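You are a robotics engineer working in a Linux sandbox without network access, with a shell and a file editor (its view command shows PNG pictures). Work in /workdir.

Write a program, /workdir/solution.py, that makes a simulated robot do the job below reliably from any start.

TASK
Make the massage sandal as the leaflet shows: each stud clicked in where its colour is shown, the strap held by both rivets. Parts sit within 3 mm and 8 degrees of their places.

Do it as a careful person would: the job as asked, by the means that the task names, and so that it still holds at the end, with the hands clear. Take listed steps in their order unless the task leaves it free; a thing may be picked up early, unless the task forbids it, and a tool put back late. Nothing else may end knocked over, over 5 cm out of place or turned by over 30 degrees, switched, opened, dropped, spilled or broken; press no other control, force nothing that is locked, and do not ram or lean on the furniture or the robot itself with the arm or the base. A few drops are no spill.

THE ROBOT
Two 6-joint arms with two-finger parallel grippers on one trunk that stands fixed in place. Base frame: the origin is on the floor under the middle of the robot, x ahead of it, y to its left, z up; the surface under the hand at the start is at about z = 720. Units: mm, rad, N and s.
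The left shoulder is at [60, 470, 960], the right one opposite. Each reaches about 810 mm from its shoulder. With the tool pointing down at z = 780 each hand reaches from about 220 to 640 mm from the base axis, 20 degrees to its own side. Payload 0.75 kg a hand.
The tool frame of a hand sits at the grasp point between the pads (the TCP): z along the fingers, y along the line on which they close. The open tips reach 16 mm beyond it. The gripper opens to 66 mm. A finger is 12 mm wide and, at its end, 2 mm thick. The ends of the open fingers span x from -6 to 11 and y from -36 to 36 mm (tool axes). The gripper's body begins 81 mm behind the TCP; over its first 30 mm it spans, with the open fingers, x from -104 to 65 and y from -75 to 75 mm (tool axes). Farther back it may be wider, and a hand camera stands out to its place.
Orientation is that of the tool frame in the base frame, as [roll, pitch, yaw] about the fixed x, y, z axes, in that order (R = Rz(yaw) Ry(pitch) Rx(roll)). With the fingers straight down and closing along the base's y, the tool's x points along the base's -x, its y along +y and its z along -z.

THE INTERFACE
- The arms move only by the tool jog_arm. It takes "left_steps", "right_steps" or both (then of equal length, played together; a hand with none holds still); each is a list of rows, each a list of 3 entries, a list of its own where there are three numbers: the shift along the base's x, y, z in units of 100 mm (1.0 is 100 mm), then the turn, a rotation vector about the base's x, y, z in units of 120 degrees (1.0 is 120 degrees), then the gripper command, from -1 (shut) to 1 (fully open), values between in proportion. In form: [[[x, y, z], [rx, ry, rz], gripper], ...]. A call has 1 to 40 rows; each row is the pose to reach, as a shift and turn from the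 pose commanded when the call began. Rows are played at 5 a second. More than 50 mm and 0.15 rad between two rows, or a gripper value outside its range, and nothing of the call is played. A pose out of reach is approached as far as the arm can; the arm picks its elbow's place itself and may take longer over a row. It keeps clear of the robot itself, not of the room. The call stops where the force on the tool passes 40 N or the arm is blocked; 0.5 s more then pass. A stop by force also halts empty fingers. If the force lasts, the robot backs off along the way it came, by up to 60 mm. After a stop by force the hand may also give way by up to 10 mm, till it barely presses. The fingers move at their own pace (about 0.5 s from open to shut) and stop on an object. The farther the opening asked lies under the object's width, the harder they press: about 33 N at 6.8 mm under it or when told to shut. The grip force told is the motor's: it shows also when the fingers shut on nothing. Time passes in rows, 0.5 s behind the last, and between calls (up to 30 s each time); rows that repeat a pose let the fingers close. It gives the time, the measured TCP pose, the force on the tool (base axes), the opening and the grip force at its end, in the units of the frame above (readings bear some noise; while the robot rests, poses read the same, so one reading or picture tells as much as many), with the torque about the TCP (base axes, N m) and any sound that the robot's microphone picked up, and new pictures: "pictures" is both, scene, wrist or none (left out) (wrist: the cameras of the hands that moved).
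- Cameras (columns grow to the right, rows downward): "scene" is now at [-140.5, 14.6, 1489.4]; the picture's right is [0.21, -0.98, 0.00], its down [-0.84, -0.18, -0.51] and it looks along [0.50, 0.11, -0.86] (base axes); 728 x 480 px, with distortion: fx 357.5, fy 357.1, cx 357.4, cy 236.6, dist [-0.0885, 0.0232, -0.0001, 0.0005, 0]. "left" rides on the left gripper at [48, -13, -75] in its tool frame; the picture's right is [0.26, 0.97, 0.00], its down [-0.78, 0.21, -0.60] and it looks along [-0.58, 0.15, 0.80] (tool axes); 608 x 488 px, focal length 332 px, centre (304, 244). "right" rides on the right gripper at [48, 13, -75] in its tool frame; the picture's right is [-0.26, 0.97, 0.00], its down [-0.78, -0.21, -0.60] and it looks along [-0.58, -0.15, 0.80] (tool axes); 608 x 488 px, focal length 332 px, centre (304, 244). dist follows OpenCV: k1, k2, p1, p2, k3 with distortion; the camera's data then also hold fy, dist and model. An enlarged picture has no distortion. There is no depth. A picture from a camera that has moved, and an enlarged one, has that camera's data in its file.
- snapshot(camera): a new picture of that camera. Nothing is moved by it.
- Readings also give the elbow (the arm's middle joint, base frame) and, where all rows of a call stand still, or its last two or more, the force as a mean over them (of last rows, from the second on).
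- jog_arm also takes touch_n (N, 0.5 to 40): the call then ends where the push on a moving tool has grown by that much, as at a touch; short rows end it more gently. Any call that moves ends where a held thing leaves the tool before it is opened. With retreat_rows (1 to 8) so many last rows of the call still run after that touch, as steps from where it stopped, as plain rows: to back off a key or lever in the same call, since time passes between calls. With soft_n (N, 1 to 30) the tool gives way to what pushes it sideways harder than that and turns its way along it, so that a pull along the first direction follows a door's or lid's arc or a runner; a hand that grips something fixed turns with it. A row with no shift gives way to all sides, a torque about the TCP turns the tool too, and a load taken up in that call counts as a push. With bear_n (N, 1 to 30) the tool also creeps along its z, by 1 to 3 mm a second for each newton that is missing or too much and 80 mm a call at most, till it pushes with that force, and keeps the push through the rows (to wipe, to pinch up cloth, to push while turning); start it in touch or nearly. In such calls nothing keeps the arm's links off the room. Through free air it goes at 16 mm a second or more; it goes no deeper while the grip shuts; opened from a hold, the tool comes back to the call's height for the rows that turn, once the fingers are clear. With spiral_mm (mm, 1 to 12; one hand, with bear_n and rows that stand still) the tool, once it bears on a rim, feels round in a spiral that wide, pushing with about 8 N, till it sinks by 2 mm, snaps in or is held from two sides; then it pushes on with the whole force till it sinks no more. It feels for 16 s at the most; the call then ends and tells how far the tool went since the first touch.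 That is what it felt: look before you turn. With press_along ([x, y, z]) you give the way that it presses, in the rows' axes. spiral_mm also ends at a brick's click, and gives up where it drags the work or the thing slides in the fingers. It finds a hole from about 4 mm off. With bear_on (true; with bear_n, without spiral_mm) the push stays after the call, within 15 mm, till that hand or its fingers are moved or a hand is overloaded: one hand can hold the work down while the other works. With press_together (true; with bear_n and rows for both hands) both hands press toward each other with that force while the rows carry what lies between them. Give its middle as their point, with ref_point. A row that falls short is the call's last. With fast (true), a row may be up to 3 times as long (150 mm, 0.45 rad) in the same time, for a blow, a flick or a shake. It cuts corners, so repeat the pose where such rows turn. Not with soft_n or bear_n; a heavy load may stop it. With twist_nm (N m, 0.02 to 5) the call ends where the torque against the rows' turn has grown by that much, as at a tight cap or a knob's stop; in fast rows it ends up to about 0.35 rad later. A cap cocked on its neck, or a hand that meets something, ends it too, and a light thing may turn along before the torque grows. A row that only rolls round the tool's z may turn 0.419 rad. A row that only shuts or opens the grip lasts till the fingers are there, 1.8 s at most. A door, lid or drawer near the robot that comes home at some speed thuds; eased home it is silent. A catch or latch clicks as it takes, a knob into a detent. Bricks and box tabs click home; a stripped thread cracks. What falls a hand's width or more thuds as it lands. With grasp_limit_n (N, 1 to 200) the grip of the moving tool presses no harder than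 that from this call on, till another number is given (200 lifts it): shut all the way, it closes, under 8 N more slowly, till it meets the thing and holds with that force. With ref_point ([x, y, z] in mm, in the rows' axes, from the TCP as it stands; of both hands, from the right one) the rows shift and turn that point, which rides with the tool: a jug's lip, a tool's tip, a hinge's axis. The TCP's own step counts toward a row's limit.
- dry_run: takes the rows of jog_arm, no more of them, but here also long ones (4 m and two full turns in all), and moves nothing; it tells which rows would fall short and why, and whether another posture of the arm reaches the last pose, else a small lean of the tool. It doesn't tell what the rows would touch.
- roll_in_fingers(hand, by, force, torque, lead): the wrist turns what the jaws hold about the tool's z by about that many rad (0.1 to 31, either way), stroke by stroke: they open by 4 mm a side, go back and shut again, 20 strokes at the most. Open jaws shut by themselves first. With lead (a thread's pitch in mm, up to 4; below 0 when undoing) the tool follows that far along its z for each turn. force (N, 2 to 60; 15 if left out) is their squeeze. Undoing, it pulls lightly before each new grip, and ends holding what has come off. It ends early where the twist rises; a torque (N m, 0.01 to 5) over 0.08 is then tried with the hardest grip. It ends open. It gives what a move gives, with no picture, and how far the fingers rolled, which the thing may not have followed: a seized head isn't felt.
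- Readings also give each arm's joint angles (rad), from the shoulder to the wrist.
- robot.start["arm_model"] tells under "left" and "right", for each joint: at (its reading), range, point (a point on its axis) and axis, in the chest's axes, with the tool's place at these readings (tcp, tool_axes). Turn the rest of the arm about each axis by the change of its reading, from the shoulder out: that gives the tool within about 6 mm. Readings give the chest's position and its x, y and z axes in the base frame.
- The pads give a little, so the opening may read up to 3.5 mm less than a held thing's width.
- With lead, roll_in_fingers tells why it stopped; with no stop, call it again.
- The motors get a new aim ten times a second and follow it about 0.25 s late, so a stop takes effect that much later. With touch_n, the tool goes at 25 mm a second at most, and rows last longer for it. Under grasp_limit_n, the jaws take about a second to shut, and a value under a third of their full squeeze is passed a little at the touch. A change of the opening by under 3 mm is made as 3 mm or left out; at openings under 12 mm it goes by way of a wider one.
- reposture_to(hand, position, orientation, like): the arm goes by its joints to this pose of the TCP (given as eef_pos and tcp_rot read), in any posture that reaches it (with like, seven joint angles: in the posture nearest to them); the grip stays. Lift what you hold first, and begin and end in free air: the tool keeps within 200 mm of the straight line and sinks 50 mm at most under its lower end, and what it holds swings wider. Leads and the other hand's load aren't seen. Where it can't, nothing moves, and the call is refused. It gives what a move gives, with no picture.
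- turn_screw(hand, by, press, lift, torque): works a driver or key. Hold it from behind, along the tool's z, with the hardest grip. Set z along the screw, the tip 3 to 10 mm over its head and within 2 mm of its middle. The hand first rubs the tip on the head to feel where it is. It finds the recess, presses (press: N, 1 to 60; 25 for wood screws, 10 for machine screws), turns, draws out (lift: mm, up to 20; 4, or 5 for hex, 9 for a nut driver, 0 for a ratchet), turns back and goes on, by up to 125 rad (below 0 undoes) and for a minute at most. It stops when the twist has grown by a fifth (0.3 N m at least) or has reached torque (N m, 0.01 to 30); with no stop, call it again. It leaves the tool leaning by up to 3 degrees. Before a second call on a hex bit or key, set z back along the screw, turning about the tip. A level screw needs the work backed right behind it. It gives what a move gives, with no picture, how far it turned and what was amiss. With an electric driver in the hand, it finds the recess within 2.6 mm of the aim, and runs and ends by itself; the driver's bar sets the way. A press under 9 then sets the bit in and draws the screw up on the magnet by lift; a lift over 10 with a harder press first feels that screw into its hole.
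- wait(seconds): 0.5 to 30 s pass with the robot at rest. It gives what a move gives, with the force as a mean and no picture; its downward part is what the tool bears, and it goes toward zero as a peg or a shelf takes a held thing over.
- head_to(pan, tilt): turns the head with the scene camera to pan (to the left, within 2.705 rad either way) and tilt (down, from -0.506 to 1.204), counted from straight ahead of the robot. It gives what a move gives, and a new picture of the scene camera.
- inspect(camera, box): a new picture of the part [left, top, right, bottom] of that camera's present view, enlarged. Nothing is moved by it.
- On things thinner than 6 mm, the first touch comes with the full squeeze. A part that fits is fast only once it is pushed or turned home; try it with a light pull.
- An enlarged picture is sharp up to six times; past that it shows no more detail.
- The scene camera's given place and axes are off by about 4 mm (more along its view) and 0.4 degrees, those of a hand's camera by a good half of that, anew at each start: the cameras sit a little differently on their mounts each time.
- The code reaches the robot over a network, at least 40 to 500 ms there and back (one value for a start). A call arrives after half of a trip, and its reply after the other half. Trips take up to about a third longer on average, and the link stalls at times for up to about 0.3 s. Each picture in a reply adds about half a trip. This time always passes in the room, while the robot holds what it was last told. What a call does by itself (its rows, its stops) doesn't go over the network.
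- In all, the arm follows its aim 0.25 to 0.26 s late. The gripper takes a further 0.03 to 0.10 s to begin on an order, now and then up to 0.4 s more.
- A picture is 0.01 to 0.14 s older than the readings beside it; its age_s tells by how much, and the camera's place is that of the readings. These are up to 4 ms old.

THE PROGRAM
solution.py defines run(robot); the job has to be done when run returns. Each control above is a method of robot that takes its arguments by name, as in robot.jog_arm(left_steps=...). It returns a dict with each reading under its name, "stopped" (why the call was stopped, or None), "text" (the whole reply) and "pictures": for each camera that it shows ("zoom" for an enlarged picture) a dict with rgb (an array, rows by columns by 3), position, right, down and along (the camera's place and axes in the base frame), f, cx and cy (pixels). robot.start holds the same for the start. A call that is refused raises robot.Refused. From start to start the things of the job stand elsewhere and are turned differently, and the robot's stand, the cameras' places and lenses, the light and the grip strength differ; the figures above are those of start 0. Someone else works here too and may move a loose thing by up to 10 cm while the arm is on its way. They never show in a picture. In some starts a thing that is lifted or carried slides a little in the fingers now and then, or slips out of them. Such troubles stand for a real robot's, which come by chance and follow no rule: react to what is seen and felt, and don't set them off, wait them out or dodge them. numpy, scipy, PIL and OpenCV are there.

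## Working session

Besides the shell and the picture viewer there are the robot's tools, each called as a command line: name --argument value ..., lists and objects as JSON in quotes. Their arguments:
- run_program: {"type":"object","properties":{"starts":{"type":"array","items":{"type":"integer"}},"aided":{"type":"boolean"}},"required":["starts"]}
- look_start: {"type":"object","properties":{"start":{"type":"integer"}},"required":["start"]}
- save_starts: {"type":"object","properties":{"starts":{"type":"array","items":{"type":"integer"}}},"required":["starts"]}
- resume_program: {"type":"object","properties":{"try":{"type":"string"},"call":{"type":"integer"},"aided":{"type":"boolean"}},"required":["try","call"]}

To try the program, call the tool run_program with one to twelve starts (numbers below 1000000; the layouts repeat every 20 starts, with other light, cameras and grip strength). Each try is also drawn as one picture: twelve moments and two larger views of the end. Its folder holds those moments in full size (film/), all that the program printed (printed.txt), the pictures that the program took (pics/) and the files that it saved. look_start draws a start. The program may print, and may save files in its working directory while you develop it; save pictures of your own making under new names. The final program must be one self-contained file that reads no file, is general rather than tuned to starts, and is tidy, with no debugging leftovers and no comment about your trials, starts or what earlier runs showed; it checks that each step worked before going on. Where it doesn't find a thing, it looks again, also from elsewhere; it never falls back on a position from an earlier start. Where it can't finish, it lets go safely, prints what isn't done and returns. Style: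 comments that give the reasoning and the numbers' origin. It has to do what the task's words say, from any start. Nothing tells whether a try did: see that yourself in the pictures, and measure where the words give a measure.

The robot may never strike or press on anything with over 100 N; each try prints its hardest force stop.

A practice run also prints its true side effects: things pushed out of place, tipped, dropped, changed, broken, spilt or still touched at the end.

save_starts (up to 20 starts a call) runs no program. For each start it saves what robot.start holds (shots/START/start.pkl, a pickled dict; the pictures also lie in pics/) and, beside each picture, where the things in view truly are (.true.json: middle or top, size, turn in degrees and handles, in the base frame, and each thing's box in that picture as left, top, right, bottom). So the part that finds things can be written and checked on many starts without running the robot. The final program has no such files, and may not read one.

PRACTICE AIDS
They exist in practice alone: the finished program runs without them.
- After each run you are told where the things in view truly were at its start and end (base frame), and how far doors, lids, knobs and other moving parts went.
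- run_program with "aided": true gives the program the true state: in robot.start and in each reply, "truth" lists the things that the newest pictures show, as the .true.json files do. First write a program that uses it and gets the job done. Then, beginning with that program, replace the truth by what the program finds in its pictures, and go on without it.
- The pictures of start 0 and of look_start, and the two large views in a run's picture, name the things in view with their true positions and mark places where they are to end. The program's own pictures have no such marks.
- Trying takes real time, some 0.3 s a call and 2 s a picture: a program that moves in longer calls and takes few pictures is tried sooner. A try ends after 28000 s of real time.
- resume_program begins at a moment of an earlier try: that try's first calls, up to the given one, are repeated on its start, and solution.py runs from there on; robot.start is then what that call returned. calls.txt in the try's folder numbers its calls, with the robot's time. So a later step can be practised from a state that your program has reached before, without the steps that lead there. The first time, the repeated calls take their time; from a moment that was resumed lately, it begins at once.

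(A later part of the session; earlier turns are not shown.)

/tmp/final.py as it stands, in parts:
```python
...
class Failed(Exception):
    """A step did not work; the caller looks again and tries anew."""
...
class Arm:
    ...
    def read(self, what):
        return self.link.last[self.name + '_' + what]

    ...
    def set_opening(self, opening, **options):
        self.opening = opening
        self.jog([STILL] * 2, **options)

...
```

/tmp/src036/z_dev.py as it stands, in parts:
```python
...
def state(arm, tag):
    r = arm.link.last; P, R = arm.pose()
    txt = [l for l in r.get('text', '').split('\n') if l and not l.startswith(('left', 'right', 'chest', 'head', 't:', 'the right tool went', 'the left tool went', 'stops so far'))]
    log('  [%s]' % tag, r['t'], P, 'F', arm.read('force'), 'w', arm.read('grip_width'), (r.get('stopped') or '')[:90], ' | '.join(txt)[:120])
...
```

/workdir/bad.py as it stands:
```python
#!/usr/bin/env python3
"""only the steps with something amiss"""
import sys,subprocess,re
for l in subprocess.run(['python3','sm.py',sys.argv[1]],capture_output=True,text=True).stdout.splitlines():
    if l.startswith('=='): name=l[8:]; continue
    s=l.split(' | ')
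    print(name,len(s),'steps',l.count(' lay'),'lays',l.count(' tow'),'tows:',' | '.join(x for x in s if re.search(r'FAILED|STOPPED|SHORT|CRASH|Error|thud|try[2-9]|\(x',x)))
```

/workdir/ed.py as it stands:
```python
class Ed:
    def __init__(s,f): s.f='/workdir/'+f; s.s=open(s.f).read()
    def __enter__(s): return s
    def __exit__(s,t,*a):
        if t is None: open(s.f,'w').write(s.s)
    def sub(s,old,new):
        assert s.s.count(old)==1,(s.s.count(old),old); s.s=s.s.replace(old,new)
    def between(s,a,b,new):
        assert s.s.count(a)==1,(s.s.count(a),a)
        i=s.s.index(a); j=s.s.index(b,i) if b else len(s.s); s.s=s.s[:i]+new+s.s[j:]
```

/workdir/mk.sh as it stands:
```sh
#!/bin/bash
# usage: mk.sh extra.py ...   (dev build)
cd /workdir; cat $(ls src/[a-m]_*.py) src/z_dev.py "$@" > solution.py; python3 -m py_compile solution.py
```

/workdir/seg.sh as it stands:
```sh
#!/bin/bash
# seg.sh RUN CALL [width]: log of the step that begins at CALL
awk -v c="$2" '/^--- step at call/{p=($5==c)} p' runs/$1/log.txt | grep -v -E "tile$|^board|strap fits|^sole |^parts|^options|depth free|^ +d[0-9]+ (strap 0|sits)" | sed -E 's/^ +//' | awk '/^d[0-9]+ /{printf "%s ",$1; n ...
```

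```bash
cd /workdir; sed -n 300,570p src/f_skills.py
```

```text
        def upright():
            axes = lean(azimuth, hold_angle(np.eye(3), arm.load[1][:, 2]))
            return turn_onto(axes @ arm.load[1][:, 2], lean(azimuth, slant)[:, 2]) @ axes

        def off():
            return norm((arm.place_of(tip()) - mouth)[:2])

        def depth():
            return mouth[2] - arm.place_of(tip())[2]

        def sight(height):
            close = arm.look_at(mouth + UP * (height / 2 + 5), 50 + height)
            self.sight_held(arm, close)
            if angle_between(arm.load[1][:, 2], planned) > 0.17 and (height or depth() < 2.5):
                raise Failed('the %s part has swung in the fingers' % arm.kind)     # the hand needs a new plan
            self.sight_sole(arm, world.seat(k), False, close)
            # What counts in the end is where this one hole shows.
            hidden = arm.fingers() + [piece.at(*arm.held()) for piece in shape.pieces]
            pose, _, good = trace([arm.carried(close)], [world.rim(k)], world.sole, mouth,
                                  (0.7, 0.7, 0.3, 1e-4, 1e-4, 1e-4), hidden, (0.8, 0.4))
            if good.sum() > 9:
                arm.correct(pose[0] + pose[1] @ world.seat(k), mouth)
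            dump('close', close)  #DEV
            log('    tip', arm.place_of(tip()) - mouth, arm.held()[1][:, 2], 'hole', good, pose[0] - world.sole[0])  #DEV
            return arm.carried(close)

        self.come_over_sole(arm, world.seat(k), mouth - upright() @ tip(), upright(), planner)
        for attempt in range(5):
            arm.bring(tip(), mouth + UP * 13, upright(), 3, pace=15)
            sight(13)
            arm.line(mouth + UP * 7.5 - upright() @ tip(), upright(), pace=8)
            arm.ease(tip(), mouth + UP * 4)
            sight(4)
            for height in (2, 1.5, 1):
                arm.ease(tip(), mouth + UP * height)
                if off() < 0.4:
                    break
            arm.ease(tip(), mouth - UP * 2)
            state(arm, 'stroke %.1f %s' % (depth(), np.round(arm.place_of(tip()) - mouth, 1)[:2]))  #DEV
            arm.bear(3, 1.6)
            state(arm, 'bear %.1f' % depth())  #DEV
            if depth() < 2.5:
                # A tip that rests beside the hole is level with it, which tells how far off along the view it is.
                view, seen = sight(0), arm.place_of(tip())
                slide = view.on_level(view.project(seen), mouth[2]) - seen
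                if depth() < 1.2 and norm(slide) < 5:
                    arm.set_held((arm.held()[0] + slide, arm.held()[1]))
                log('    SLIDE', arm.kind, slide @ unit(seen - view.origin), 'off', off(), depth())  #DEV
                # The tip's chamfer finds the hole from 1.2 mm off. Dragged from farther, a part may swing.
                if off() > 1.2 + 0.7 * attempt:
                    continue
            if depth() < shape.stem - 3:
                arm.feel()
                state(arm, 'felt %.1f %s' % (depth(), np.round(arm.place_of(tip()) - mouth, 1)[:2]))  #DEV
            if depth() > shape.stem - 3 or self.link.clicks > clicks:
                break
            dump('missed', arm.look_at(mouth, 50))  #DEV
        else:
            raise Failed('the %s part does not go into its hole' % arm.kind)
        kind, arm.kind = arm.kind, None         # from here on it stays in the sole
        world.filled.add(k)
        self.doubted.discard(k)
        self.silent.discard(k)
        if self.link.clicks == clicks:
            arm.press(26)       # the head slides in the fingers at about 22 N, which reads as 26
        arm.let_go(3)
        arm.rise(45)
        if self.link.clicks > clicks:
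            world.clicked.add(k)
        log('SET', kind, k, k in world.clicked, 'attempt', attempt, truth(self.link, kind, mouth))  #DEV

    def stands(self, arm, view, k):
        """Whether a head shows upright over hole k. Pressed on, a part that has toppled could shoot off."""
        world, shape = self.world, SHAPES[KINDS[k]]
        centre = world.on_sole(world.seat(k) + UP * 2)
        pose, shown, good = trace([view], shape.pieces[:1], (centre, DOWN), centre, (0.7, 0.7, 2, 0.03, 0.03, 1e-3),
                                  arm.fingers(), (2.5, 1.5, 0.8, 0.4))
        dump('stands', view)  #DEV
        log('    STANDS', KINDS[k], shown, good, pose[0] - centre)  #DEV
        return good.sum() >= 0.55 * shown.sum() and norm((pose[0] - centre)[:2]) < 4.5

    def press_home(self, k):
        """Presses on the dome of a part that stands in hole k, with the fingers shut."""
        world, planner = self.world, self.planner(k)
        local = world.seat(k) + UP * (SHAPES[KINDS[k]].height + 1)
        top, clicks = world.on_sole(local), self.link.clicks
        cost, arm, point, axes = planner.pressing(top)
        if cost == np.inf:
            raise Failed('a %s part cannot be pressed home' % KINDS[k])
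        arm.opening = arm.width = 0
        self.come_over_sole(arm, local, top - axes @ point, axes, planner)
        for height in (14, 3):
            arm.bring(point, top + UP * height, axes, height / 4, pace=15)
            close = arm.look_at(top, 60)
            self.sight_sole(arm, local, False, close)
            if height > 10 and k not in self.doubted and not self.stands(arm, arm.carried(close), k):
                self.doubted.add(k)
                world.filled.discard(k)
                raise Failed('a %s part does not stand in its hole' % KINDS[k])
        arm.bring(point, top + UP * 2, axes, 0.8, pace=8)
        arm.bear(3, 1.2)
        state(arm, 'dome %.1f' % (arm.place_of(point) - top)[2])  #DEV
        # Push fits take up to 25 N; a call stops by itself at 40 N.
        if self.link.clicks == clicks:
            arm.press(36)
        arm.rise(45)
        if self.link.clicks > clicks:
            world.clicked.add(k)
            self.silent.discard(k)
        elif k in self.silent:      # pressed twice with all the force there is, so it may well be home
            world.clicked.add(k)
        else:
            self.silent.add(k)
            self.doubted.discard(k)
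        log('PRESSED', k, k in world.clicked, k in self.silent, truth(self.link, KINDS[k], top))  #DEV
        if k not in world.clicked:
            raise Failed('a %s part did not click' % KINDS[k])

    def tow(self, k, grasp, pulls):
        """Draws the sole along by the stud in hole k, and looks after each pull how it has followed."""
        world, arm = self.world, grasp.arm
        self.grip(world.seated_part(k), grasp, self.planner(k))
        heights, level, clicks, blind = world.heights(['sole']), arm.pose()[0][2], self.link.clicks, 0
        for _ in range(8):
            pulls = [pull for pull in pulls if abs(pull) > 4]
            if not pulls:
                break
            pull = pulls[0] * min(1, 70 / abs(pulls[0]))
            arm.line(np.r_[arm.pose()[0][:2] + (pull.real, pull.imag), level - 1], pace=8)
            state(arm, 'pulled %s' % np.round(pulls))  #DEV
            pin, yaw = np.r_[arm.held()[0][:2], SOLE], azimuth_of(world.sole[1][:, 0])
            for step in [complex(*(pin - world.on_sole(HOLES[k]))[:2]) / 4] * 4:
                yaw = trail(yaw, complex(*HOLES[k, :2]), step, np.mean(GYRATION))
            try:
                world.fit_sole(HOLES[k], pin, (yaw, yaw - 0.2, yaw + 0.2), 4, 2)
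            except Failed:      # the arm hides the sole; its law has to do, but not twice
                world.sole, blind = (pin - rz(yaw) @ HOLES[k], rz(yaw)), blind + 1
            log('    towed', np.degrees([yaw, azimuth_of(world.sole[1][:, 0])]), blind)  #DEV
            guess = [pull for pull in [pulls[0] - pull] + pulls[1:] if abs(pull) > 4]
            gain, pulls = plan_tow(world, self.arms, k, grasp, heights, guess or [0])
            if gain < 0.5 or blind > 1:
                break
        if arm.pose()[0][2] > level + 2:        # it has lifted this end of the sole
            arm.bear(2, 1.2)
        arm.let_go(4)
        if self.link.clicks < clicks:
            world.clicked.discard(k)
        arm.rise(45)

    # -------------------------------------------------------- the strap
    def sight_strap(self, arm, pose, first):
        """The strap's pose as the hand's camera sees it."""
        view = arm.look_at(pose[0] + pose[1] @ STRAP_MIDDLE, 190 if first else 140)
        spread = np.array((9, 9, 9, 0.08, 0.08, 0.1) if first else (3, 3, 3, 0.06, 0.04, 0.04))
        # The search settles in the wrong place now and then, so it begins from several poses.
        pivot = pose[0] + pose[1] @ (np.mean(BAND), 0, 25)
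        poses = [shifted(pose, pivot, spread * x) for x in np.r_[np.zeros((1, 6)), np.eye(6)[2:4], -np.eye(6)[2:4]] * 0.6]
        if first:       # the scene camera may have taken front for back
            poses += [shifted(p, pivot, np.array([0, 0, 0, 0, 0, np.pi])) for p in poses]
        seen, score = max((match_stitches(view, p, spread, arm.fingers()) for p in poses), key=lambda m: m[1])
        dump('strap %.0f' % score, view, arm.fingers())  #DEV
        log('    strap', score, seen[0] + seen[1] @ STRAP_MIDDLE - pose[0] - pose[1] @ STRAP_MIDDLE, np.degrees(turn_vector(pose[1].T @ seen[1])))  #DEV
        if score < 5:
            raise Failed('the strap is not where it was')
        return seen

    def sight_outline(self, arm, pose, first):
        """The same, more roughly, from a side where no stitches show."""
        view, seen = arm.look(), pose
        for reaches in ((9, 7, 5), (4, 3, 2), (2, 1))[not first:]:
            seen, shown, good = trace([view], STRAP, seen, seen[0] + seen[1] @ STRAP_MIDDLE, (5, 5, 5, 0.05, 0.05, 0.05),
                                      arm.fingers(), reaches)
        dump('outline', view, arm.fingers())  #DEV
        log('    outline', shown.sum(), good.sum(), seen[0] + seen[1] @ STRAP_MIDDLE - pose[0] - pose[1] @ STRAP_MIDDLE, np.degrees(turn_vector(pose[1].T @ seen[1])))  #DEV
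        return seen if good.sum() > 0.25 * shown.sum() else pose

    def pick_strap(self, arm, hold):
        world, planner = self.world, self.planner('strap')
        sight = self.sight_strap if hold.width > 30 else self.sight_outline
        arm.opening = min(hold.width + 26, FULL_OPENING)
        position, axes = tool_for(world.strap, hold.load)
        self.travel(arm, position - axes[:, 2] * 55, axes, planner)
        for distance in (22, 0, None):
            seen = sight(arm, world.strap, distance == 22)
            middle = world.strap[0] + world.strap[1] @ STRAP_MIDDLE
            arm.correct(seen[0] + seen[1] @ STRAP_MIDDLE, middle)
            flipped = seen[1][:, 0] @ world.strap[1][:, 0] < 0
            world.strap = middle - seen[1] @ STRAP_MIDDLE, seen[1]
            if flipped:
                raise Failed('the strap stands the other way round')
            position, axes = tool_for(world.strap, hold.load)
            if distance is not None:
                arm.bring(np.zeros(3), position - axes[:, 2] * distance, axes, 4 if distance else 2, pace=15)
        arm.set_held(world.strap)
        arm.set_opening(0)
        arm.width = arm.read('grip_width')
        state(arm, 'shut')  #DEV
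        if abs(arm.width - hold.width) > 6:
            raise Failed('the fingers missed the strap')
        arm.kind, arm.tries = 'strap', 0
        arm.rise(25)
        arm.set_held(sight(arm, arm.held(), False))
        log('    load', arm.load[0] - hold.load[0], np.degrees(turn_vector(hold.load[1].T @ arm.load[1])))  #DEV
        if hold.width > 30 and arm.load[0][2] > hold.load[0][2] + 7:
            self.release_strap(arm)
            raise Failed('the strap slid in the fingers')

    def put_strap(self, arm, pose):
        """Stands the strap on the table."""
        position, axes = tool_for(pose, arm.load)
        self.travel(arm, position + UP * 40, axes, self.planner('strap'))
        arm.bring(np.zeros(3), position + UP * 10, axes, 3, pace=15)
        self.release_strap(arm)

    def release_strap(self, arm):
        arm.bear(3, 2.4)
        state(arm, 'stood')  #DEV
        self.world.strap = arm.held()
        arm.let_go(8)
        arm.line(arm.place_of(-UP * 20), pace=15)       # else a finger could catch under the arch
        arm.rise(40)

    def seat_strap(self, arm):
        """Sets the strap's four pegs into their holes."""
        world, planner = self.world, self.planner('strap')
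        middle = HOLES[PEGS].mean(0)

        def tips():
            position, axes = arm.held()
            return position + (HOLES[PEGS] - UP * PEG) @ axes.T - world.on_sole(HOLES[PEGS])

        def goal(height):
            """The middle between the pegs in the tool frame, its place at this height, and the tool's axes."""
            return (arm.load[0] + arm.load[1] @ (middle - UP * PEG), world.on_sole(middle) + UP * height,
                    tool_for(world.sole, arm.load)[1])

        def sight():
            arm.set_held(self.sight_strap(arm, arm.held(), False))
            self.sight_sole(arm, middle, False)
            log('    tips', tips())  #DEV

        self.come_over_sole(arm, middle, *tool_for(world.sole, arm.load), planner)
        for _ in range(4):
            arm.bring(*goal(15), 3, pace=10)
            sight()
            arm.bring(*goal(9), 4, pace=10)
            arm.ease(*goal(5))
            sight()
            for height in (3, 2.3, 1.6):
                arm.ease(*goal(height))
                if norm(tips()[:, :2]).max() < 0.7:
                    break
            arm.ease(*goal(-2))
            state(arm, 'stroke %s' % np.round(tips()[:, 2], 1))  #DEV
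            arm.bear(4, 1.6)
            state(arm, 'bear %s' % np.round(tips()[:, 2], 1))  #DEV
            if tips()[:, 2].mean() > -3:
                arm.feel()
                state(arm, 'felt %s' % np.round(tips()[:, 2], 1))  #DEV
            sight()
            if tips()[:, 2].max() < -2.5:
                break
        else:
            raise Failed('the pegs of the strap do not go into their holes')
        arm.kind = None
        arm.press(18)
        arm.let_go(8)
        world.strap = world.sole
        arm.rise(50)
```

```bash
cd /workdir; cat holds.py; python3 holds.py 035 036 037; grep -n "def stands" -A22 src/*.py; grep -n "def on_the_brink" -A10 src/*.py
```

```text
import re,glob,collections,sys,numpy as np
C=collections.defaultdict(collections.Counter)
for d in sum([glob.glob('runs/%s_*'%r) for r in sys.argv[1:]],[]):
    for s in open(d+'/log.txt').read().split('--- step at call ')[1:]:
        m=re.search(r'^PICK (\w+) (\w+) (\[.*?\]) (\[.*?\]) tool (\[.*?\]) angle (\S+) width (\S+) (\S+)',s,re.M)
        if not m: continue
        kind=m[2]; ax=np.array(eval(m[4])); tool=np.array(eval(m[5])); a=float(m[6]); w=float(m[7]); full={'red':20,'yellow':16,'blue':13,'brass':12}[kind]
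        t='stem' if w<6 else 'end' if w>20 and w!=full and (kind!='red' or w==22) else 'skew' if abs(w-full)>.01 else 'up' if ax[2]<-.95 else 'down' if ax[2]>.95 else ('cr' if float(m[8])-w<12 else '')+('+50' if 0<a<57 else '-50' if -57<a<=0 else 'lay')
        f=re.findall(r'FAILED (.*)',s[m.start():]); C[t+(' '+kind if t in('+50','-50') else '')][re.sub('red|yellow|blue|brass|left|right','',f[0])[:34] if f else 'ok']+=1
for k in sorted(C): print(k,dict(C[k]))
+50 blue {'ok': 34, 'it is not where it was': 1}
+50 brass {'ok': 39, 'the sole is not where it was': 1, 'the  part has swung in the fingers': 1}
+50 red {'ok': 14, 'a  part is not where it was': 1}
+50 yellow {'ok': 77, 'the sole does not look as it shoul': 1, 'it is not where it was': 1, 'the sole is not where it was': 1}
-50 blue {'ok': 3, 'the fingers missed a  part': 1, 'the  part has swung in the fingers': 1}
-50 brass {'ok': 4, 'the fingers missed a  part': 1, 'the  part has swung in the fingers': 1}
-50 red {'ok': 1}
-50 yellow {'ok': 4}
cr-50 {'the fingers missed a  part': 1}
crlay {'ok': 8}
down {'ok': 9, 'it is not where it was': 1}
end {'ok': 17}
lay {'ok': 98, 'the fingers do not get round a  pa': 3}
skew {'ok': 16, 'a  part is not where it was': 1, 'the fingers missed a  part': 2, 'it slipped out of the  hand': 1, 'the fingers do not get round a  pa': 1}
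stem {'ok': 17, 'it is not where it was': 2, 'the fingers do not get round a  pa': 1, 'the fingers missed a  part': 2, 'a  part is not where it was': 1}
up {'ok': 123, 'a  part is not where it was': 1, 'it is not where it was': 1}
src/f_skills.py:371:    def stands(self, arm, view, k):
src/f_skills.py-372-        """Whether a head shows upright over hole k. Pressed on, a part that has toppled could shoot off."""
src/f_skills.py-373-        world, shape = self.world, SHAPES[KINDS[k]]
src/f_skills.py-374-        centre = world.on_sole(world.seat(k) + UP * 2)
src/f_skills.py-375-        pose, shown, good = trace([view], shape.pieces[:1], (centre, DOWN), centre, (0.7, 0.7, 2, 0.03, 0.03, 1e-3),
src/f_skills.py-376-                                  arm.fingers(), (2.5, 1.5, 0.8, 0.4))
src/f_skills.py-377-        dump('stands', view)  #DEV
src/f_skills.py-378-        log('    STANDS', KINDS[k], shown, good, pose[0] - centre)  #DEV
src/f_skills.py-379-        return good.sum() >= 0.55 * shown.sum() and norm((pose[0] - centre)[:2]) < 4.5
src/f_skills.py-380-
src/f_skills.py-381-    def press_home(self, k):
src/f_skills.py-382-        """Presses on the dome of a part that stands in hole k, with the fingers shut."""
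src/f_skills.py-383-        world, planner = self.world, self.planner(k)
src/f_skills.py-384-        local = world.seat(k) + UP * (SHAPES[KINDS[k]].height + 1)
src/f_skills.py-385-        top, clicks = world.on_sole(local), self.link.clicks
src/f_skills.py-386-        cost, arm, point, axes = planner.pressing(top)
src/f_skills.py-387-        if cost == np.inf:
src/f_skills.py-388-            raise Failed('a %s part cannot be pressed home' % KINDS[k])
src/f_skills.py-389-        arm.opening = arm.width = 0
src/f_skills.py-390-        self.come_over_sole(arm, local, top - axes @ point, axes, planner)
src/f_skills.py-391-        for height in (14, 3):
src/f_skills.py-392-            arm.bring(point, top + UP * height, axes, height / 4, pace=15)
src/f_skills.py-393-            close = arm.look_at(top, 60)
src/d_world.py:152:    def on_the_brink(self, part):
src/d_world.py-153-        """Whether a part lies so near the board's front edge that a jolt could roll it off to the floor."""
src/d_world.py-154-        return (part.level == BOARD and abs(part.axis[2]) < 0.5
src/d_world.py-155-                and (part.middle - self.board[0]) @ self.board[1][:, 0] < 10 - BOARD_HALF[0])
src/d_world.py-156-
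src/d_world.py-157-    def heights(self, without=()):
src/d_world.py-158-        """A chart of the tops of all things but those named or given."""
src/d_world.py-159-        chart = np.full(Chart.shape, TABLE, np.float32)
src/d_world.py-160-        for xs, ys, height in CLUTTER:
src/d_world.py-161-            Chart.fill(chart, self.on_board(rectangle(xs, ys)), TABLE + height)
src/d_world.py-162-        chart[Chart.points[..., 0] < PLINTH_FRONT] = PLINTH_TOP
```

```bash
cd /workdir; cat src/c_arm.py
```

```text
# ---------------------------------------------------------------- the arm
# Link lengths and joint ranges are those of robot.start['arm_model']. The left arm
# mirrors the right one. Joints: waist, shoulder, elbow, forearm roll, wrist, hand roll.
UPPER_ARM, FOREARM, HAND, CRANK = 305.9, 300.0, 199.8, 0.1974
# The ranges less a margin for sag. The wrist stays bent one way, because near
# straight the two rolls line up and the arm cannot follow a pose.
LOWEST = np.array([-2.9, -1.7, 0.55, -2.85, 0.38, -2.9])
HIGHEST = np.array([2.9, 1.17, 3.0, 2.85, 2.1, 2.9])
# A joint follows only once its aim leads it by about this much (rad), and it yields
# to a load with this stiffness (N m per rad). Both show in the arm's readings.
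FRICTION_BAND = np.array([0.0018, 0.020, 0.0062, 0.001, 0.001, 0.001])
STIFFNESS = np.array([500.0, 130.0, 1600.0, 55.0, 100.0, 20.0])
TIP = np.array([2.8, 0.0, 16.0])        # middle of the fingers' ends in the tool frame
TIP_HALF = 4.6                          # half of their width there
FULL_OPENING = 66.0
STILL = (np.zeros(3), np.zeros(3))      # a row that holds the pose


def sag(q):
    """How far the arm's own weight turns each joint off its aim (rad): lever over stiffness."""
    s, c = np.sin(q[1] + q[2]), np.cos(q[1] + q[2])
    return np.array([0, 0.025 * np.sin(q[1] + CRANK) + 0.008 * s, 0.007 * s, -0.008 * s * np.sin(q[3]) * np.sin(q[4]),
                     0.008 * (c * np.sin(q[4]) + s * np.cos(q[3]) * np.cos(q[4])), 0])


def finger_section(z):
    """A finger is a wedge: its least x, greatest x and thickness at this z of the tool frame."""
    share = min((16 - z) / 61, 1.15)
    return -1.8 - 22.2 * share, 7.4 + 19.6 * share, 2 + 26 * share


def finger_hull(side, opening):
    """Its inner face recedes by a tenth of the distance from the tip."""
    return np.concatenate([box((low, high), side * (opening / 2 + np.array([0.1 * (16 - z), thick])), (z,))
                           for z in (16, -45) for low, high, thick in [finger_section(z)]])


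@functools.lru_cache(None)
def hand_points(side, opening):
    """Points on the hand's lower surface in the tool frame, and their distance from the tips."""
    points = []
    for z in (16.5, 13, 9, 5, 0, -5, -11, -17, -25, -35, -45, -58, -70):
        low, high, thick = finger_section(z)
        ys = opening / 2 + np.linspace(0, thick, int(thick / 10) + 2)
        points.append(box(np.linspace(low, high, int((high - low) / 12) + 2), np.r_[ys, -ys], (z,)))
    points += [box(np.linspace(-20, 27, 4), np.linspace(-75, 75, 11), (-81,)),              # the rail
               box((35, 50, 65), np.linspace(-18, 18, 4) - 13 * side, (-81, -95, -110)),    # the camera
               box((-104, -85, -65, -45), (-21, -7, 7, 21), (-94,)),                        # its counterpart
               box((-113,), (-21, -7, 7, 21), (-120,))]
    points = np.concatenate(points)
    return points, norm((points - TIP)[:, ::2])


# The robot keeps this clear of itself: the hand with open fingers, and the wrist.
HAND_HULL = np.r_[hand_points(0, FULL_OPENING)[0], box((-38, 38), (-28, 28), range(-205, -120, 20))]


class Link:
    """The robot and its newest reply."""

    def __init__(self, robot):
        self.robot, self.last, self.clicks = robot, dict(robot.start), 0

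    def call(self, control, **arguments):
        CALLS[0] += 1  #DEV
        try:
            reply = getattr(self.robot, control)(**arguments)
        except self.robot.Refused as refusal:
            raise Failed('%s was refused: %s' % (control, refusal)) from None
        # A picture of an earlier moment must not pass for a new one.
        self.last = {**self.last, 'pictures': {}, 'stopped': None, **reply}
        # A part snaps as it clicks in, and pops if it comes out again.
        self.clicks += sum(line.count('snap') - line.count('pop') for line in reply['text'].splitlines() if 'heard' in line)
        if 'heard' in reply['text']: log('    HEARD', [l for l in reply['text'].splitlines() if 'heard' in l])  #DEV
        return reply


class Arm:
    """One arm: its kinematics, its camera, and moves that allow for joint friction.

    The readings are off by millimetres and degrees. Whenever the hand camera sees a
    thing of known pose, offset and twist are set so that poses agree with that thing."""

    def __init__(self, link, name):
        self.link, self.name = link, name
        self.side = 1 if name == 'left' else -1
        self.shoulder = np.array(link.last['arm_model'][name]['point'][1]) + link.last['chest position']
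        self.opening = FULL_OPENING
        self.lead = np.zeros(6)         # where in its friction band each joint is
        self.mount = np.zeros(3)        # how far the camera sits off its given place
        self.offset, self.twist, self.offsets = np.zeros(3), np.eye(3), [np.zeros(3)]
        self.lens = None                # a view in the tool frame, to aim enlarged pictures by
        self.kind = self.load = None    # what it holds, and that thing's pose in the tool frame
        self.width = 0.0                # the opening that the grip settled at
        self.tries = 0                  # to set in what it holds
        self.parked = self.calibrated = False

    # -------------------------------------------------------- kinematics
    def read(self, what):
        return self.link.last[self.name + '_' + what]

    def reading(self):
        return np.array(self.read('eef_pos')), Rotation.from_euler('xyz', self.read('tcp_rot')).as_matrix()

    def pose(self):
        position, axes = self.reading()
        return position - self.offset, self.twist @ axes

    def forward(self, q):
        waist = rz(-self.side * q[0])
        forearm = waist @ ry(q[1] + q[2])
        axes = forearm @ rz(-self.side * q[3]) @ ry(q[4]) @ rz(-self.side * q[5])
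        return (self.shoulder + UPPER_ARM * (waist @ ry(q[1] + CRANK))[:, 2]
                + FOREARM * forearm[:, 2] + HAND * axes[:, 2]), axes

    def inverse(self, position, axes):
        wrist = position - HAND * axes[:, 2] - self.shoulder
        cosine = (wrist @ wrist - UPPER_ARM ** 2 - FOREARM ** 2) / (2 * UPPER_ARM * FOREARM)
        bend, azimuth = np.arccos(min(max(cosine, -1), 1)), azimuth_of(wrist)
        upper = (np.arctan2(np.hypot(*wrist[:2]), wrist[2])
                 - np.arctan2(FOREARM * np.sin(bend), UPPER_ARM + FOREARM * np.cos(bend)))
        m = (rz(azimuth) @ ry(upper + bend)).T @ axes
        return np.array([-self.side * azimuth, upper - CRANK, bend + CRANK,
                         -self.side * np.arctan2(m[1, 2], m[0, 2]), np.arctan2(np.hypot(*m[:2, 2]), m[2, 2]),
                         -self.side * np.arctan2(m[2, 1], -m[2, 0])])

    def joints(self):
        return self.inverse(*self.reading())

    def joints_for(self, position, axes):
        return self.inverse(position + self.offset, self.twist.T @ axes)

    def slack(self, position, axes):
        """How far (rad) the joints stay inside their ranges at this pose."""
        q = self.joints_for(position, axes)
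        return min((q - LOWEST).min(), (HIGHEST - q).min())

    def bulk(self, opening):
        """Points of the hand and of what it holds, in the tool frame."""
        return np.concatenate([hand_points(self.side, round(opening))[0]]
                              + [piece.at(*self.load)[::3] for piece in pieces_of(self.kind)])

    def meets_plinth(self, q, margin):
        """Whether the hand is within margin (mm) of the plinth at these joint angles."""
        position, axes = self.forward(q)
        points = position + HAND_HULL @ axes.T
        return np.any((points[:, 0] < PLINTH_FRONT + margin) & (points[:, 2] < PLINTH_TOP + margin))

    def correct(self, seen, true, rotation=np.eye(3)):
        """Makes a point that was seen at one place be at the other, and turns the tool's pose."""
        position = self.pose()[0]
        offset = self.offset + position + rotation @ (seen - position) - true
        if norm(offset - np.median(self.offsets, 0)) > 32:
            raise Failed('it is not where it was')
        self.offset, self.twist = offset, rotation @ self.twist

    def forget_correction(self):
        """A correction holds for one posture. Its usual part, the scene camera's error, stays."""
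        if norm(self.offset - np.median(self.offsets, 0)) > 0:
            self.offsets.append(self.offset)
        self.offset, self.twist = np.median(self.offsets, 0), np.eye(3)

    # -------------------------------------------------------- moves
    def jog(self, rows, pictures='none', **options):
        """Plays rows of (shift, turn) from the pose commanded so far. Returns why it stopped, if so."""
        grip = float(np.clip(2 * self.opening / FULL_OPENING - 1, -1, 1))
        steps = [[(shift / 100).tolist(), (rotation / (2 * np.pi / 3)).tolist(), grip] for shift, rotation in rows]
        self.parked = False
        stopped = self.link.call('jog_arm', pictures=pictures, **{self.name + '_steps': steps}, **options)['stopped']
        if stopped or 'spiral_mm' in options:       # these leave the aim at the pose reached
            self.lead = np.clip(sag(self.joints()), -FRICTION_BAND, FRICTION_BAND)
        if stopped: log('    STOPPED', stopped[:200])  #DEV
        if 'short' in self.link.last['text']: log('    SHORT', [l for l in self.link.last['text'].splitlines() if 'short' in l])  #DEV
        if self.kind and self.read('grip_width') < self.width * 0.6:
            self.kind = None
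            raise Failed('it slipped out of the %s hand' % self.name)
        return stopped

    def play(self, aims, pace=35.0, hold=1, **options):
        """Moves the command along these joint angles, at most pace mm and 0.13 rad a row."""
        poses = [self.forward(aims[0])]
        for a, b in zip(aims, aims[1:]):
            count = 1
            while True:
                part = [self.forward(a + (b - a) * k / count) for k in range(count + 1)]
                longest = max(max(norm(p[0] - n[0]) / pace, norm(turn_vector(n[1] @ p[1].T)) / 0.13)
                              for p, n in zip(part, part[1:]))
                if longest <= 1:
                    break
                count = max(count + 1, int(count * longest))
            poses += part[1:]
        poses += poses[-1:] * hold
        for k in range(0, len(poses) - 1, 40):
            origin, axes = poses[k]
            stopped = self.jog([(p - origin, turn_vector(a @ axes.T)) for p, a in poses[k + 1:k + 41]],
                               **(options if k + 41 >= len(poses) else dict(options, pictures='none')))
            if stopped:
                return stopped

    def aim(self):
        """The joint angles that are commanded now."""
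        return self.joints() - sag(self.joints()) + self.lead

    def follow(self, path, **options):
        """Goes through these joint angles; a joint that reverses is given its friction band twice."""
        start = self.joints()
        aims, lead, last = [self.aim()], self.lead, start
        for q in path:
            moved = np.abs(q - last) > np.minimum(0.2 * FRICTION_BAND, 0.0015)
            lead, last = np.where(moved, np.sign(q - last) * FRICTION_BAND, lead), np.where(moved, q, last)
            if len(aims) == 1:      # the bands come first, so that all joints set out together
                aims.append(start - sag(start) + lead)
            aims.append(q - sag(q) + lead)
        # The motors ignore an aim within about 1 mm of their last. A slight roll to and fro renews it.
        stopped = self.play(aims + [aims[-1] + np.eye(6)[5] * 0.03, aims[-1]], **options)
        end = self.joints()
        JLOG.write(json.dumps([self.name, CALLS[0], options.get('pace', 35), len(path)] + [np.round(x, 5).tolist() for x in (start, path[-1] - start, aims[-1] - aims[0], end - start, self.lead, self.read('force'), self.read('torque'), self.read('joint angles'))]) + '\n'); JLOG.flush()  #DEV
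        if stopped:
            raise Failed('the %s arm was stopped: %s' % (self.name, stopped[:90]))
        stuck = np.clip(aims[-1] + sag(end) - end, -FRICTION_BAND, FRICTION_BAND)
        self.lead = np.where((np.abs(end - start) > 0.004) | (len(path) > 1), lead, stuck)

    def line(self, position, axes=None, **options):
        """Goes straight to a pose."""
        here, now = self.pose()
        swing = np.zeros(3) if axes is None else turn_vector(axes @ now.T)
        count = int(max(norm(position - here) / 30, norm(swing) / 0.12)) + 1
        path = np.array([self.joints_for(here + (position - here) * k / count, turn(swing * k / count) @ now)
                         for k in range(count + 1)])
        if (np.any(path[1:] < np.minimum(LOWEST - 0.2, path[0] - 0.01)) or np.any(path[1:] > HIGHEST + 0.2)
                or np.abs(np.diff(path, axis=0)).max() > 1):
            log('    cannot', path[0], path[-1])  #DEV
            raise Failed('the %s arm cannot go that way' % self.name)
        self.follow(path[1:], **options)

    def place_of(self, point):
        """Where a point of the tool frame is."""
        position, axes = self.pose()
        return position + axes @ point

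    def blocked(self):
        """Friction alone reads as up to 15 N. More than that is something under the hand."""
        return self.read('force')[2] > 15

    def let_off(self):
        self.jog([(UP * 3, np.zeros(3))] * 2)

    def bring(self, point, target, axes, tolerance, **options):
        """Brings a point of the tool frame to the target, in as many moves as friction makes needed."""
        self.line(target - axes @ point, axes, **options)
        for _ in range(3):
            miss = target - self.place_of(point)
            log('      miss', miss, self.read('force'))  #DEV
            if norm(miss * (1, 1, 0.6)) < tolerance:
                break
            if self.blocked() and miss[2] < 0:
                self.let_off()
                break
            self.line(self.pose()[0] + miss, **options)

    def ease(self, point, target, axes=None):
        """Takes a point of the tool frame a few mm down or sideways, exactly as seen from above.

        Shoulder and elbow miss by millimetres when they reverse, so they do not. The
        wrist makes up for them, at the cost of a little height and lean."""
        q, now = self.joints(), self.pose()[1]
        (position, read), *nudged = [self.forward(q + d) for d in np.r_[np.zeros((1, 6)), np.eye(6) * 1e-4]]
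        jacobian = np.array([np.r_[p - position + (a - read) @ point, turn_vector(a @ read.T)] for p, a in nudged]).T / 1e-4
        wanted = np.r_[target - self.place_of(point), np.zeros(3) if axes is None else turn_vector(axes @ now.T)]
        # How much error is borne in place (mm) and turn (rad), and how readily each joint is moved.
        errors, moves = np.array([0.1, 0.1, 0.4, 0.015, 0.015, 0.005]), np.array([0.003, 0.05, 0.02, 0.02, 0.02, 0.05])
        least, most = np.full(6, -np.inf), np.full(6, np.inf)
        least[1] = (least if self.lead[2] > 0 else most)[2] = 0
        step = lsq_linear(np.r_[jacobian / errors[:, None], np.diag(1 / moves)], np.r_[wanted / errors, np.zeros(6)],
                          (least, most)).x
        self.follow([q + step], pace=4)
        log('      ease', self.place_of(point) - target, step * 1000, self.read('force'))  #DEV

    def rise(self, height):
        """Goes straight up; where the joints cannot do that, the shoulder alone lifts the arm."""
        position, axes = self.pose()
        if self.slack(position + UP * height, axes) > -0.15:
            self.line(position + UP * height, pace=20)
        else:
            self.follow([self.joints() - np.eye(6)[1] * height / norm((position - self.shoulder)[:2])], pace=20)

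    def set_opening(self, opening, **options):
        self.opening = opening
        self.jog([STILL] * 2, **options)

    def let_go(self, gap):
        """Opens by this much on each side."""
        self.kind = None
        self.set_opening(min(self.read('grip_width') + 2 + 2 * gap, FULL_OPENING))

    def bear(self, force, seconds):
        """Creeps down till it bears with this force."""
        self.jog([STILL] * int(5 * seconds), bear_n=force, press_along=[0, 0, -1])
        self.lead[1] = FRICTION_BAND[1]

    def give_way(self):
        self.jog([STILL] * 10, soft_n=2)

    def feel(self):
        """Feels round for a hole with what it holds, and lets that sink in."""
        self.jog([STILL] * 5, bear_n=8, spiral_mm=3, press_along=[0, 0, -1])

    def press(self, force):
        """Pushes down till it hears a click or reads this force, and lets off again.

        A command that just lies lower would also push outward, nearly as hard, because
        the shoulder is soft and the elbow stiff. So each joint's aim is led by just
        the torque that an upright force needs."""
        start, clicks, top = self.aim(), self.link.clicks, self.pose()[0][2]
        levers = np.array([self.forward(start + d)[0][2] - self.forward(start)[0][2] for d in np.eye(6) * 1e-4]) * 10
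        asked = 0.0
        while asked < 2 * force and self.link.clicks == clicks and self.pose()[0][2] > top - 25:
            more = min(7.0, force - self.read('force')[2])
            if more < 1.5 or self.meets_plinth(start - levers / STIFFNESS * (asked + more), 3):
                break
            if self.play([start - levers / STIFFNESS * n for n in (asked, asked + more)], pace=3):
                return      # the robot has let off by itself
            asked += more
            state(self, 'press %.0f' % asked)  #DEV
        self.play([start - levers / STIFFNESS * n for n in (asked, 0)], pace=8)
        state(self, 'let off')  #DEV

    # -------------------------------------------------------- the camera
    def view(self, picture):
        view = View(picture, *self.reading())
        view.mounted = view.origin + self.mount, view.axes
        return self.carried(view)

    def carried(self, view):
        """Puts a view of this hand's camera where the hand is now taken to be."""
        view.origin, view.axes = self.place_of(view.mounted[0]), self.pose()[1] @ view.mounted[1]
        return view

    def look(self):
        pictures = self.link.last['pictures']
        if self.name not in pictures:
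            pictures = self.link.call('snapshot', camera=self.name)['pictures']
        return self.view(pictures[self.name])

    def look_at(self, point, width):
        """An enlarged view that is width mm wide round a point."""
        position, axes = self.pose()
        part = self.lens.zoom_box(axes.T @ (point - position) - self.mount, width)
        return self.view(self.link.call('inspect', camera=self.name, box=part)['pictures']['zoom'])

    def fingers(self, sides=(-1, 1)):
        position, axes = self.pose()
        return [position + finger_hull(side, self.read('grip_width')) @ axes.T for side in sides]

    def held(self):
        """The pose of what it holds."""
        return self.place_of(self.load[0]), self.pose()[1] @ self.load[1]

    def set_held(self, pose):
        position, axes = self.pose()
        self.load = axes.T @ (pose[0] - position), axes.T @ pose[1]

    def calibrate(self):
        """Finds how the camera sits on its mount from three edges of each open fingertip."""
        view = self.lens = View(self.link.call('snapshot', camera=self.name)['pictures'][self.name], *self.reading())
        y = self.read('grip_width') / 2
        edges = np.array([[(x, s * (y + d), z) for x, d, z in edge] for s in (-1, 1) for edge in (
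            ((7.37, 3.76, 15.92), (9.77, 9.16, 3.92)), ((-1.83, 0, 15.92), (7.37, 0, 15.92)),
            ((-1.83, 0, 15.92), (-7.38, 1.65, 0.92)))])
        inside = np.array([(TIP[0], s * (y + 2), 5) for s in (-1, 1) for _ in range(3)])
        light = np.log(cv2.GaussianBlur(view.rgb.mean(2), (0, 0), 0.7) + 25)

        def lines(shift):
            ends = view.project(edges - shift)
            outward = (ends[:, 1] - ends[:, 0])[:, ::-1] * [1, -1]
            outward *= np.sign((outward * (ends.mean(1) - view.project(inside - shift))).sum(1))[:, None]
            return ends, outward / norm(outward)[:, None]

        shift = np.zeros(3)
        for reach in (22, 12, 6, 3):
            ends, outward = lines(shift)
            along = ends[:, :1] + (ends[:, 1:] - ends[:, :1]) * np.linspace(0.15, 0.9, 10)[:, None]
            steps = np.arange(-reach, reach, 0.25)
            pixels = along[:, :, None] + outward[:, None, None] * steps[:, None]
            rise = np.gradient(view.sample(pixels.reshape(60, -1, 2), light), axis=1)
            rise = cv2.blur(rise, (5, 1)).reshape(6, 10, -1)
            found = along + outward[:, None] * steps[rise.argmax(2)][..., None]
            clear = rise.max(2) > 0.015
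            if clear.sum() < 30:
                return False

            def residuals(x):
                ends, outward = lines(x)
                return ((found - ends[:, :1]) * outward[:, None]).sum(2)[clear] / 0.4

            shift, r = solve(residuals, shift, np.full(3, 2.5))
        log('calibrate', self.name, shift, (np.abs(r) < 2).sum())  #DEV
        if (np.abs(r) < 2).sum() < 42:
            return False
        self.mount = shift
        return True
```

```bash
cd /workdir; cat rs.sh; cat src/z_dev.py; cat exp/full.py; grep -l "fingers missed" runs/03[3-7]*/log.txt; python3 bad.py 037
```

```text
#!/bin/bash
# usage: rs.sh run call steps [extra.py]  -> dev build that resumes from that checkpoint
cd /workdir; d=$(ls -d runs/*$1* | tail -1)
echo "RESUME = '$(base64 -w0 $d/ck$2.pkl)'
MOST_STEPS = $3" > exp/_r.py; ./mk.sh exp/_r.py $4; echo $d


# ---- development only
import pickle, time, json, traceback
LOG = open('log.txt', 'w')
JLOG = open('joints.txt', 'w')
def fmt(x):
    if isinstance(x, np.ndarray): return np.round(x.astype(float), 1 if np.abs(x).max(initial=0) > 3 else 2).tolist()
    if isinstance(x, (float, np.floating)): return round(float(x), 2)
    return x
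def log(*a): print(*[fmt(x) for x in a], file=LOG, flush=True)
COUNT = [0]
def dump(tag, view, hulls=(), dots=()):
    COUNT[0] += 1
    im = np.ascontiguousarray(view.rgb[..., ::-1].astype(np.uint8))
    for p in hulls:
        if view.depth(p).min() > 5: cv2.polylines(im, [np.int32(Hull(view, p).corners * 16)], True, (255, 255, 255), 1, cv2.LINE_AA, 4)
    for d in dots: cv2.circle(im, tuple(np.int32(np.array(d[:2]) * 16).tolist()), int(16 * (d[2] if len(d) > 2 else 1.5)), (255, 0, 255), 1, cv2.LINE_AA, 4)
    for es, gs in getattr(view, 'traced', {}).values():
        for e, g in zip(es, gs): cv2.circle(im, tuple(np.int32(e * 16).tolist()), 16, (0, 255, 0) if g else (0, 0, 255), -1, cv2.LINE_AA, 4)
    cv2.putText(im, '%d %s' % (COUNT[0], tag), (4, 16), 0, .55, (0, 255, 255), 1, cv2.LINE_AA)
    cv2.imwrite('d%03d_%s.jpg' % (COUNT[0], tag.split()[0]), im); log('    d%d' % COUNT[0], tag)
def state(arm, tag):
    r = arm.link.last; P, R = arm.pose()
    txt = [l for l in r.get('text', '').split('\n') if l and not l.startswith(('left', 'right', 'chest', 'head', 't:', 'the right tool went', 'the left tool went', 'stops so far'))]
    log('  [%s]' % tag, r['t'], P, 'F', arm.read('force'), 'w', arm.read('grip_width'), (r.get('stopped') or '')[:90], ' | '.join(txt)[:120])
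def truth(link, name, near):
    T = [t for t in link.last.get('truth', []) if name in t['name']]
    if T:
        t = min(T, key=lambda t: norm(np.array(t['centre']) - near)); return t['centre'], t['yaw'], t['tilt']
def freeze(x):
    if isinstance(x, (Link, Arm)) and freeze.depth > 0: return ('REF', getattr(x, 'name', 'link'))
    if isinstance(x, View): return ('OBJ', 'View', {k: v for k, v in x.__dict__.items() if k in ('f', 'centre', 'size', 'origin', 'axes')})
    if type(x).__module__ == Part.__module__ and hasattr(x, '__dict__'):
        freeze.depth += 1; d = {k: freeze(v) for k, v in x.__dict__.items()}; freeze.depth -= 1
        return ('OBJ', type(x).__name__, d)
    return [freeze(v) for v in x] if isinstance(x, list) else x
freeze.depth = 0
def thaw(x, refs):
    if isinstance(x, tuple) and len(x) and isinstance(x[0], str) and x[0] == 'REF': return refs[x[1]]
    if isinstance(x, tuple) and len(x) and isinstance(x[0], str) and x[0] == 'OBJ':
        o = object.__new__(globals()[x[1]]); o.__dict__.update({k: thaw(v, refs) for k, v in x[2].items()}); return o
    return [thaw(v, refs) for v in x] if isinstance(x, list) else x
CALLS = [0]
def checkpoint(job):
    last = {k: v for k, v in job.link.last.items() if k not in ('pictures', 'truth')}
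    pickle.dump((CALLS[0], last, job.link.clicks, freeze(job), [freeze(a) for a in job.arms]), open('ck%d.pkl' % CALLS[0], 'wb'))
    log('--- step at call', CALLS[0], 't', job.link.last['t'], 'cpu', time.process_time())
RESUME = None
def restored(robot):
    import base64
    CALLS[0], last, clicks, j, arms = pickle.loads(base64.b64decode(RESUME))
    robot.start = {**last, **robot.start}
    job = Job(robot); job.link.clicks = clicks
    refs = {'link': job.link, **{a.name: a for a in job.arms}}
    for a, f in zip(job.arms, arms): a.__dict__.update(thaw(f, refs).__dict__)
    old = thaw(j, refs).__dict__; job.world.__dict__.update(old.pop('world').__dict__); job.__dict__.update(old)
    parts, job.world.parts = job.world.parts, []
    for p in parts:
        q = Part(p.kind, p.middle, p.ray, p.level); q.__dict__.update(p.__dict__); job.world.parts.append(q)
    return job

def run(robot):
    job = restored(robot) if RESUME else Job(robot)
    try: job.work()
    except Exception: log('CRASH', traceback.format_exc())
MOST_STEPS = 60
runs/033_start24/log.txt
runs/035_start25/log.txt
runs/035_start28/log.txt
runs/036_start34/log.txt
runs/036_start37/log.txt
runs/036_start38/log.txt
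runs/036_start39/log.txt
runs/037_start34/log.txt
runs/037_start49/log.txt
037_start34 20 steps 4 lays 2 tows: @390 l bl(394,304,736) a-40 FAILED the fingers missed a blue part HEARD ['heard: thud, thud'] | @630 FAILED no part that is still needed can be taken | (x12) | @774 FAILED no part that is still needed can be taken END ['1 yellow part(s) not clicked in', '2 brass part(s) not clicked i
037_start40 30 steps 9 lays 3 tows: @457 l re(455,237,743) a-140 FAILED it is not where it was
037_start41 23 steps 8 lays 1 tows: 
037_start42 28 steps 6 lays 1 tows: @255 r ye(413,-283,738) a50 felt SET8 try2 | @514 l bl(453,136,736) a-40 FAILED the blue part has swung in the fingers | @555 FAILED the blue part has swung in the fingers | @639 r ye(311,-215,742) a-130 w5.56 FAILED a yellow part is not where it was
037_start43 29 steps 9 lays 2 tows: @466 r ye(448,-295,738) a50 SET4 try2 | @563 l bl(319,81,736) a50 SET2 try2 | @717 r ye(496,-234,738) a-40 felt felt SET1 silent try2 | @790 PRESSED 1 False True ([315.0, -35.0, 761.0], 6.0, 82) FAILED a yellow part did not click
037_start44 24 steps 7 lays 1 tows: @286 r ye(312,-193,738) a50 SET4 try2
037_start45 29 steps 9 lays 4 tows: @92 tow+++++ SHORT ["right hand out of reach, approached as far as the arm can: row tow+ | @840 r br(408,-241,736) a50 felt felt felt SET11 silent try2 | @966 r br(409,-241,736) a50 SET10 try2
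037_start46 24 steps 6 lays 1 tows: 
037_start49 34 steps 10 lays 3 tows: @272 r ye(480,-402,738) a110 w5.56 FAILED the fingers missed a yellow part | @379 l re(527,155,745) a40 STOPPED stopped in row 11 (left hand): the force on the tool passed it SET7 | @446 r ye(487,-2,738) a50 SET6 try2 | @746 r ye(493,-99,738) a50 FAILED the sole is not where it was | @867 l br(460,38,736) a50 felt FAILED the brass part has swung in the fingers | @909 FAILED the brass part has swung in the fingers
037_start50 21 steps 6 lays 1 tows: @453 l ye(450,159,738) a50 SET8 try2 | @538 l ye(369,-120,738) a50 felt SET6 try3
```

```bash
cd /workdir; ./seg.sh 037_start34 390 170 | head -50; for f in 033_start24 035_start25 035_start28 036_start34 036_start37 036_start38 036_start39 037_start49; do echo == $f; grep -B45 "fingers missed a" runs/$f/log.txt | grep -E "^PICK|grip miss|\[shut\]|step at|TOUCH" | cut -c1-200; done
```

```text
--- step at call 390 t 668.8 cpu 48.73
d151 strap [311.9, 20.5, 761.6] [0.4, 0.5, -112.1] ([313.0, 19.0, 763.0], -112.0, 0)
PICK left blue [394.3, 304.3, 736.5] [-0.9, -0.44, -0.0] tool [-0.69, -0.33, -0.64] angle -40.0 width 13.0 26.0
arrived left [1.56, 0.42, 0.8] [-0.13, -0.29, -0.13]
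d155 part [-1.6, 17.5, -7.8] [-0.91, -0.42, -0.03] [72.0, 1.0] [71.0, 1.0]
miss [-0.28, -1.4, 0.71] [2.5, -0.8, 0.2]
d156 part [-0.9, -3.4, 0.9] [-0.9, -0.43, -0.04] [73.0, 0.0] [73.0, 0.0]
ease [0.27, 0.24, -0.62] [-0.6, 3.6, 0.0, -2.4, -17.1, -5.5] [-2.6, -0.5, 0.8]
ease [0.18, 0.62, 0.78] [0.2, 5.6, 0.0, 1.2, -6.4, -3.6] [-3.3, 1.2, 3.3]
d157 part [0.03, -0.91, 0.08] [-0.9, -0.43, -0.03] [71.0, 0.0] [66.0, 0.0]
TOUCH blue -0.21 -0.7 [-1.6, 2.0, 5.2]
grip miss [-0.14, 1.35, 0.93] False
[shut] 707.9 [409.1, 312.1, 747.7] F [-2.1, 1.0, 5.4] w 0.0  
FAILED the fingers missed a blue part
HEARD ['heard: thud, thud']
== 033_start24
--- step at call 709 t 1418.4 cpu 191.37
PICK right yellow [308.8, -197.0, 738.0] [0.02, 1.0, 0.0] tool [0.01, 0.64, -0.77] angle 50.0 width 16 29
    grip miss [0.67, 2.73, -0.47]
    grip miss [-0.92, 0.33, 0.41]
  [shut] 1471.7 [304.5, -214.1, 745.4] F [1.4, 1.5, 1.4] w 0.0  
== 035_start25
PICK right yellow [516.6, -397.3, 736.6] [0.81, 0.14, -0.57] tool [0.02, 0.32, -0.95] angle -53.27 width 16 22
    grip miss [1.2, -1.0, 3.6]
    grip miss [2.9, -1.0, 3.6]
    grip miss [0.4, -1.0, 3.2]
  [shut] 1275.8 [516.9, -403.0, 756.6] F [-1.8, -4.1, 7.6] w 19.8 stopped in row 1 (right hand): the force on the tool passed its limit at 52 N (the reading stopped in row 1 (right hand): the force on
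== 035_start28
== 036_start34
== 036_start37
--- step at call 666 t 1293.2 cpu 105.41
PICK right yellow [434.2, -289.3, 741.1] [0.88, 0.01, 0.48] tool [0.0, 0.0, -1.0] angle -118.75 width 5.56 11.56
    grip miss [0.22, -0.35, 2.49] False
    grip miss [0.48, -0.56, 2.5] True
  [shut] 1336.5 [442.2, -289.0, 757.3] F [-1.6, -0.7, 2.8] w 0.0  
== 036_start38
    grip miss [-0.9, 1.7, 7.8] True
    grip miss [-1.2, 0.8, 7.7] True
    grip miss [-1.4, 1.0, 7.6] True
--- step at call 843 t 1625.4 cpu 116.9
PICK right brass [389.4, -154.4, 736.0] [-0.9, -0.43, -0.0] tool [-0.08, -0.33, -0.94] angle 70.0 width 13 23
    grip miss [1.11, -0.79, 0.17] False
  [shut] 1663.2 [394.2, -142.7, 749.7] F [-2.4, 1.6, 7.2] w 7.8  
== 036_start39
--- step at call 720 t 1571.0 cpu 129.46
PICK left blue [426.3, 295.2, 736.5] [-0.73, 0.68, -0.0] tool [-0.01, -0.17, -0.98] angle -100.0 width 15 25
    grip miss [0.73, -0.44, -0.59] False
  [shut] 1603.6 [429.8, 297.6, 748.0] F [-2.8, 0.9, 2.1] w 17.1  
--- step at call 952 t 2055.0 cpu 155.8
PICK right brass [343.3, -242.0, 736.0] [0.77, -0.64, -0.0] tool [0.49, -0.41, -0.77] angle -50.0 width 12 25
    TOUCH brass -0.39 -0.6 [-1.6, -1.7, 5.9]
    grip miss [-0.97, 1.05, 1.44] False
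    TOUCH brass -0.4 -0.29 [-1.6, -0.6, 5.9]
    grip miss [-0.56, -0.68, 0.6] False
  [shut] 2110.3 [332.2, -230.7, 746.9] F [-1.4, 0.6, 3.6] w 0.0  
== 037_start49
  [shut] 494.5 [559.4, -198.7, 775.0] F [-5.2, -2.3, 1.8] w 18.3  
--- step at call 272 t 521.2 cpu 37.99
PICK right yellow [480.0, -402.1, 738.0] [0.84, -0.54, -0.0] tool [-0.29, 0.18, -0.94] angle 110.0 width 5.56 15.56
    grip miss [0.66, 0.42, -0.38] False
  [shut] 562.4 [486.8, -406.1, 751.0] F [-2.1, -1.1, 2.3] w 0.0  
```

```bash
cd /workdir; cat > /tmp/p1.py <<'E'
from ed import Ed
with Ed('src/f_skills.py') as e:
    e.sub("""        arm.set_opening(0)
        arm.width = arm.read('grip_width')
        state(arm, 'shut')  #DEV
        # The pads give, so the opening reads up to 3.5 mm less than the part is wide.
        if not -4 < arm.width - grasp.width < 1.5:
            raise Failed('the fingers missed a %s part' % part.kind)
""", """        # Squeezed hard at once, a part that is badly caught shoots off like a pip.
        for force in (3, 10, 200):
            arm.set_opening(0, grasp_limit_n=force)
            arm.width = arm.read('grip_width')
            state(arm, 'shut %d %.1f' % (force, arm.read('finger_force')))  #DEV
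            # The pads give, so the opening reads up to 3.5 mm less than the part is wide.
            if not -4 < arm.width - grasp.width < 1.5:
                raise Failed('the fingers missed a %s part' % part.kind)
""")
E
PYTHONPATH=. python3 /tmp/p1.py; ./rs.sh 037_start34 390 2; sed -n 388,392p runs/037_start34/calls.txt | cut -c1-100
```

```text
runs/037_start34
388 665.2 s jog_arm
389 666.4 s jog_arm
390 668.8 s jog_arm
391 677.4 s jog_arm
392 679.4 s jog_arm
```

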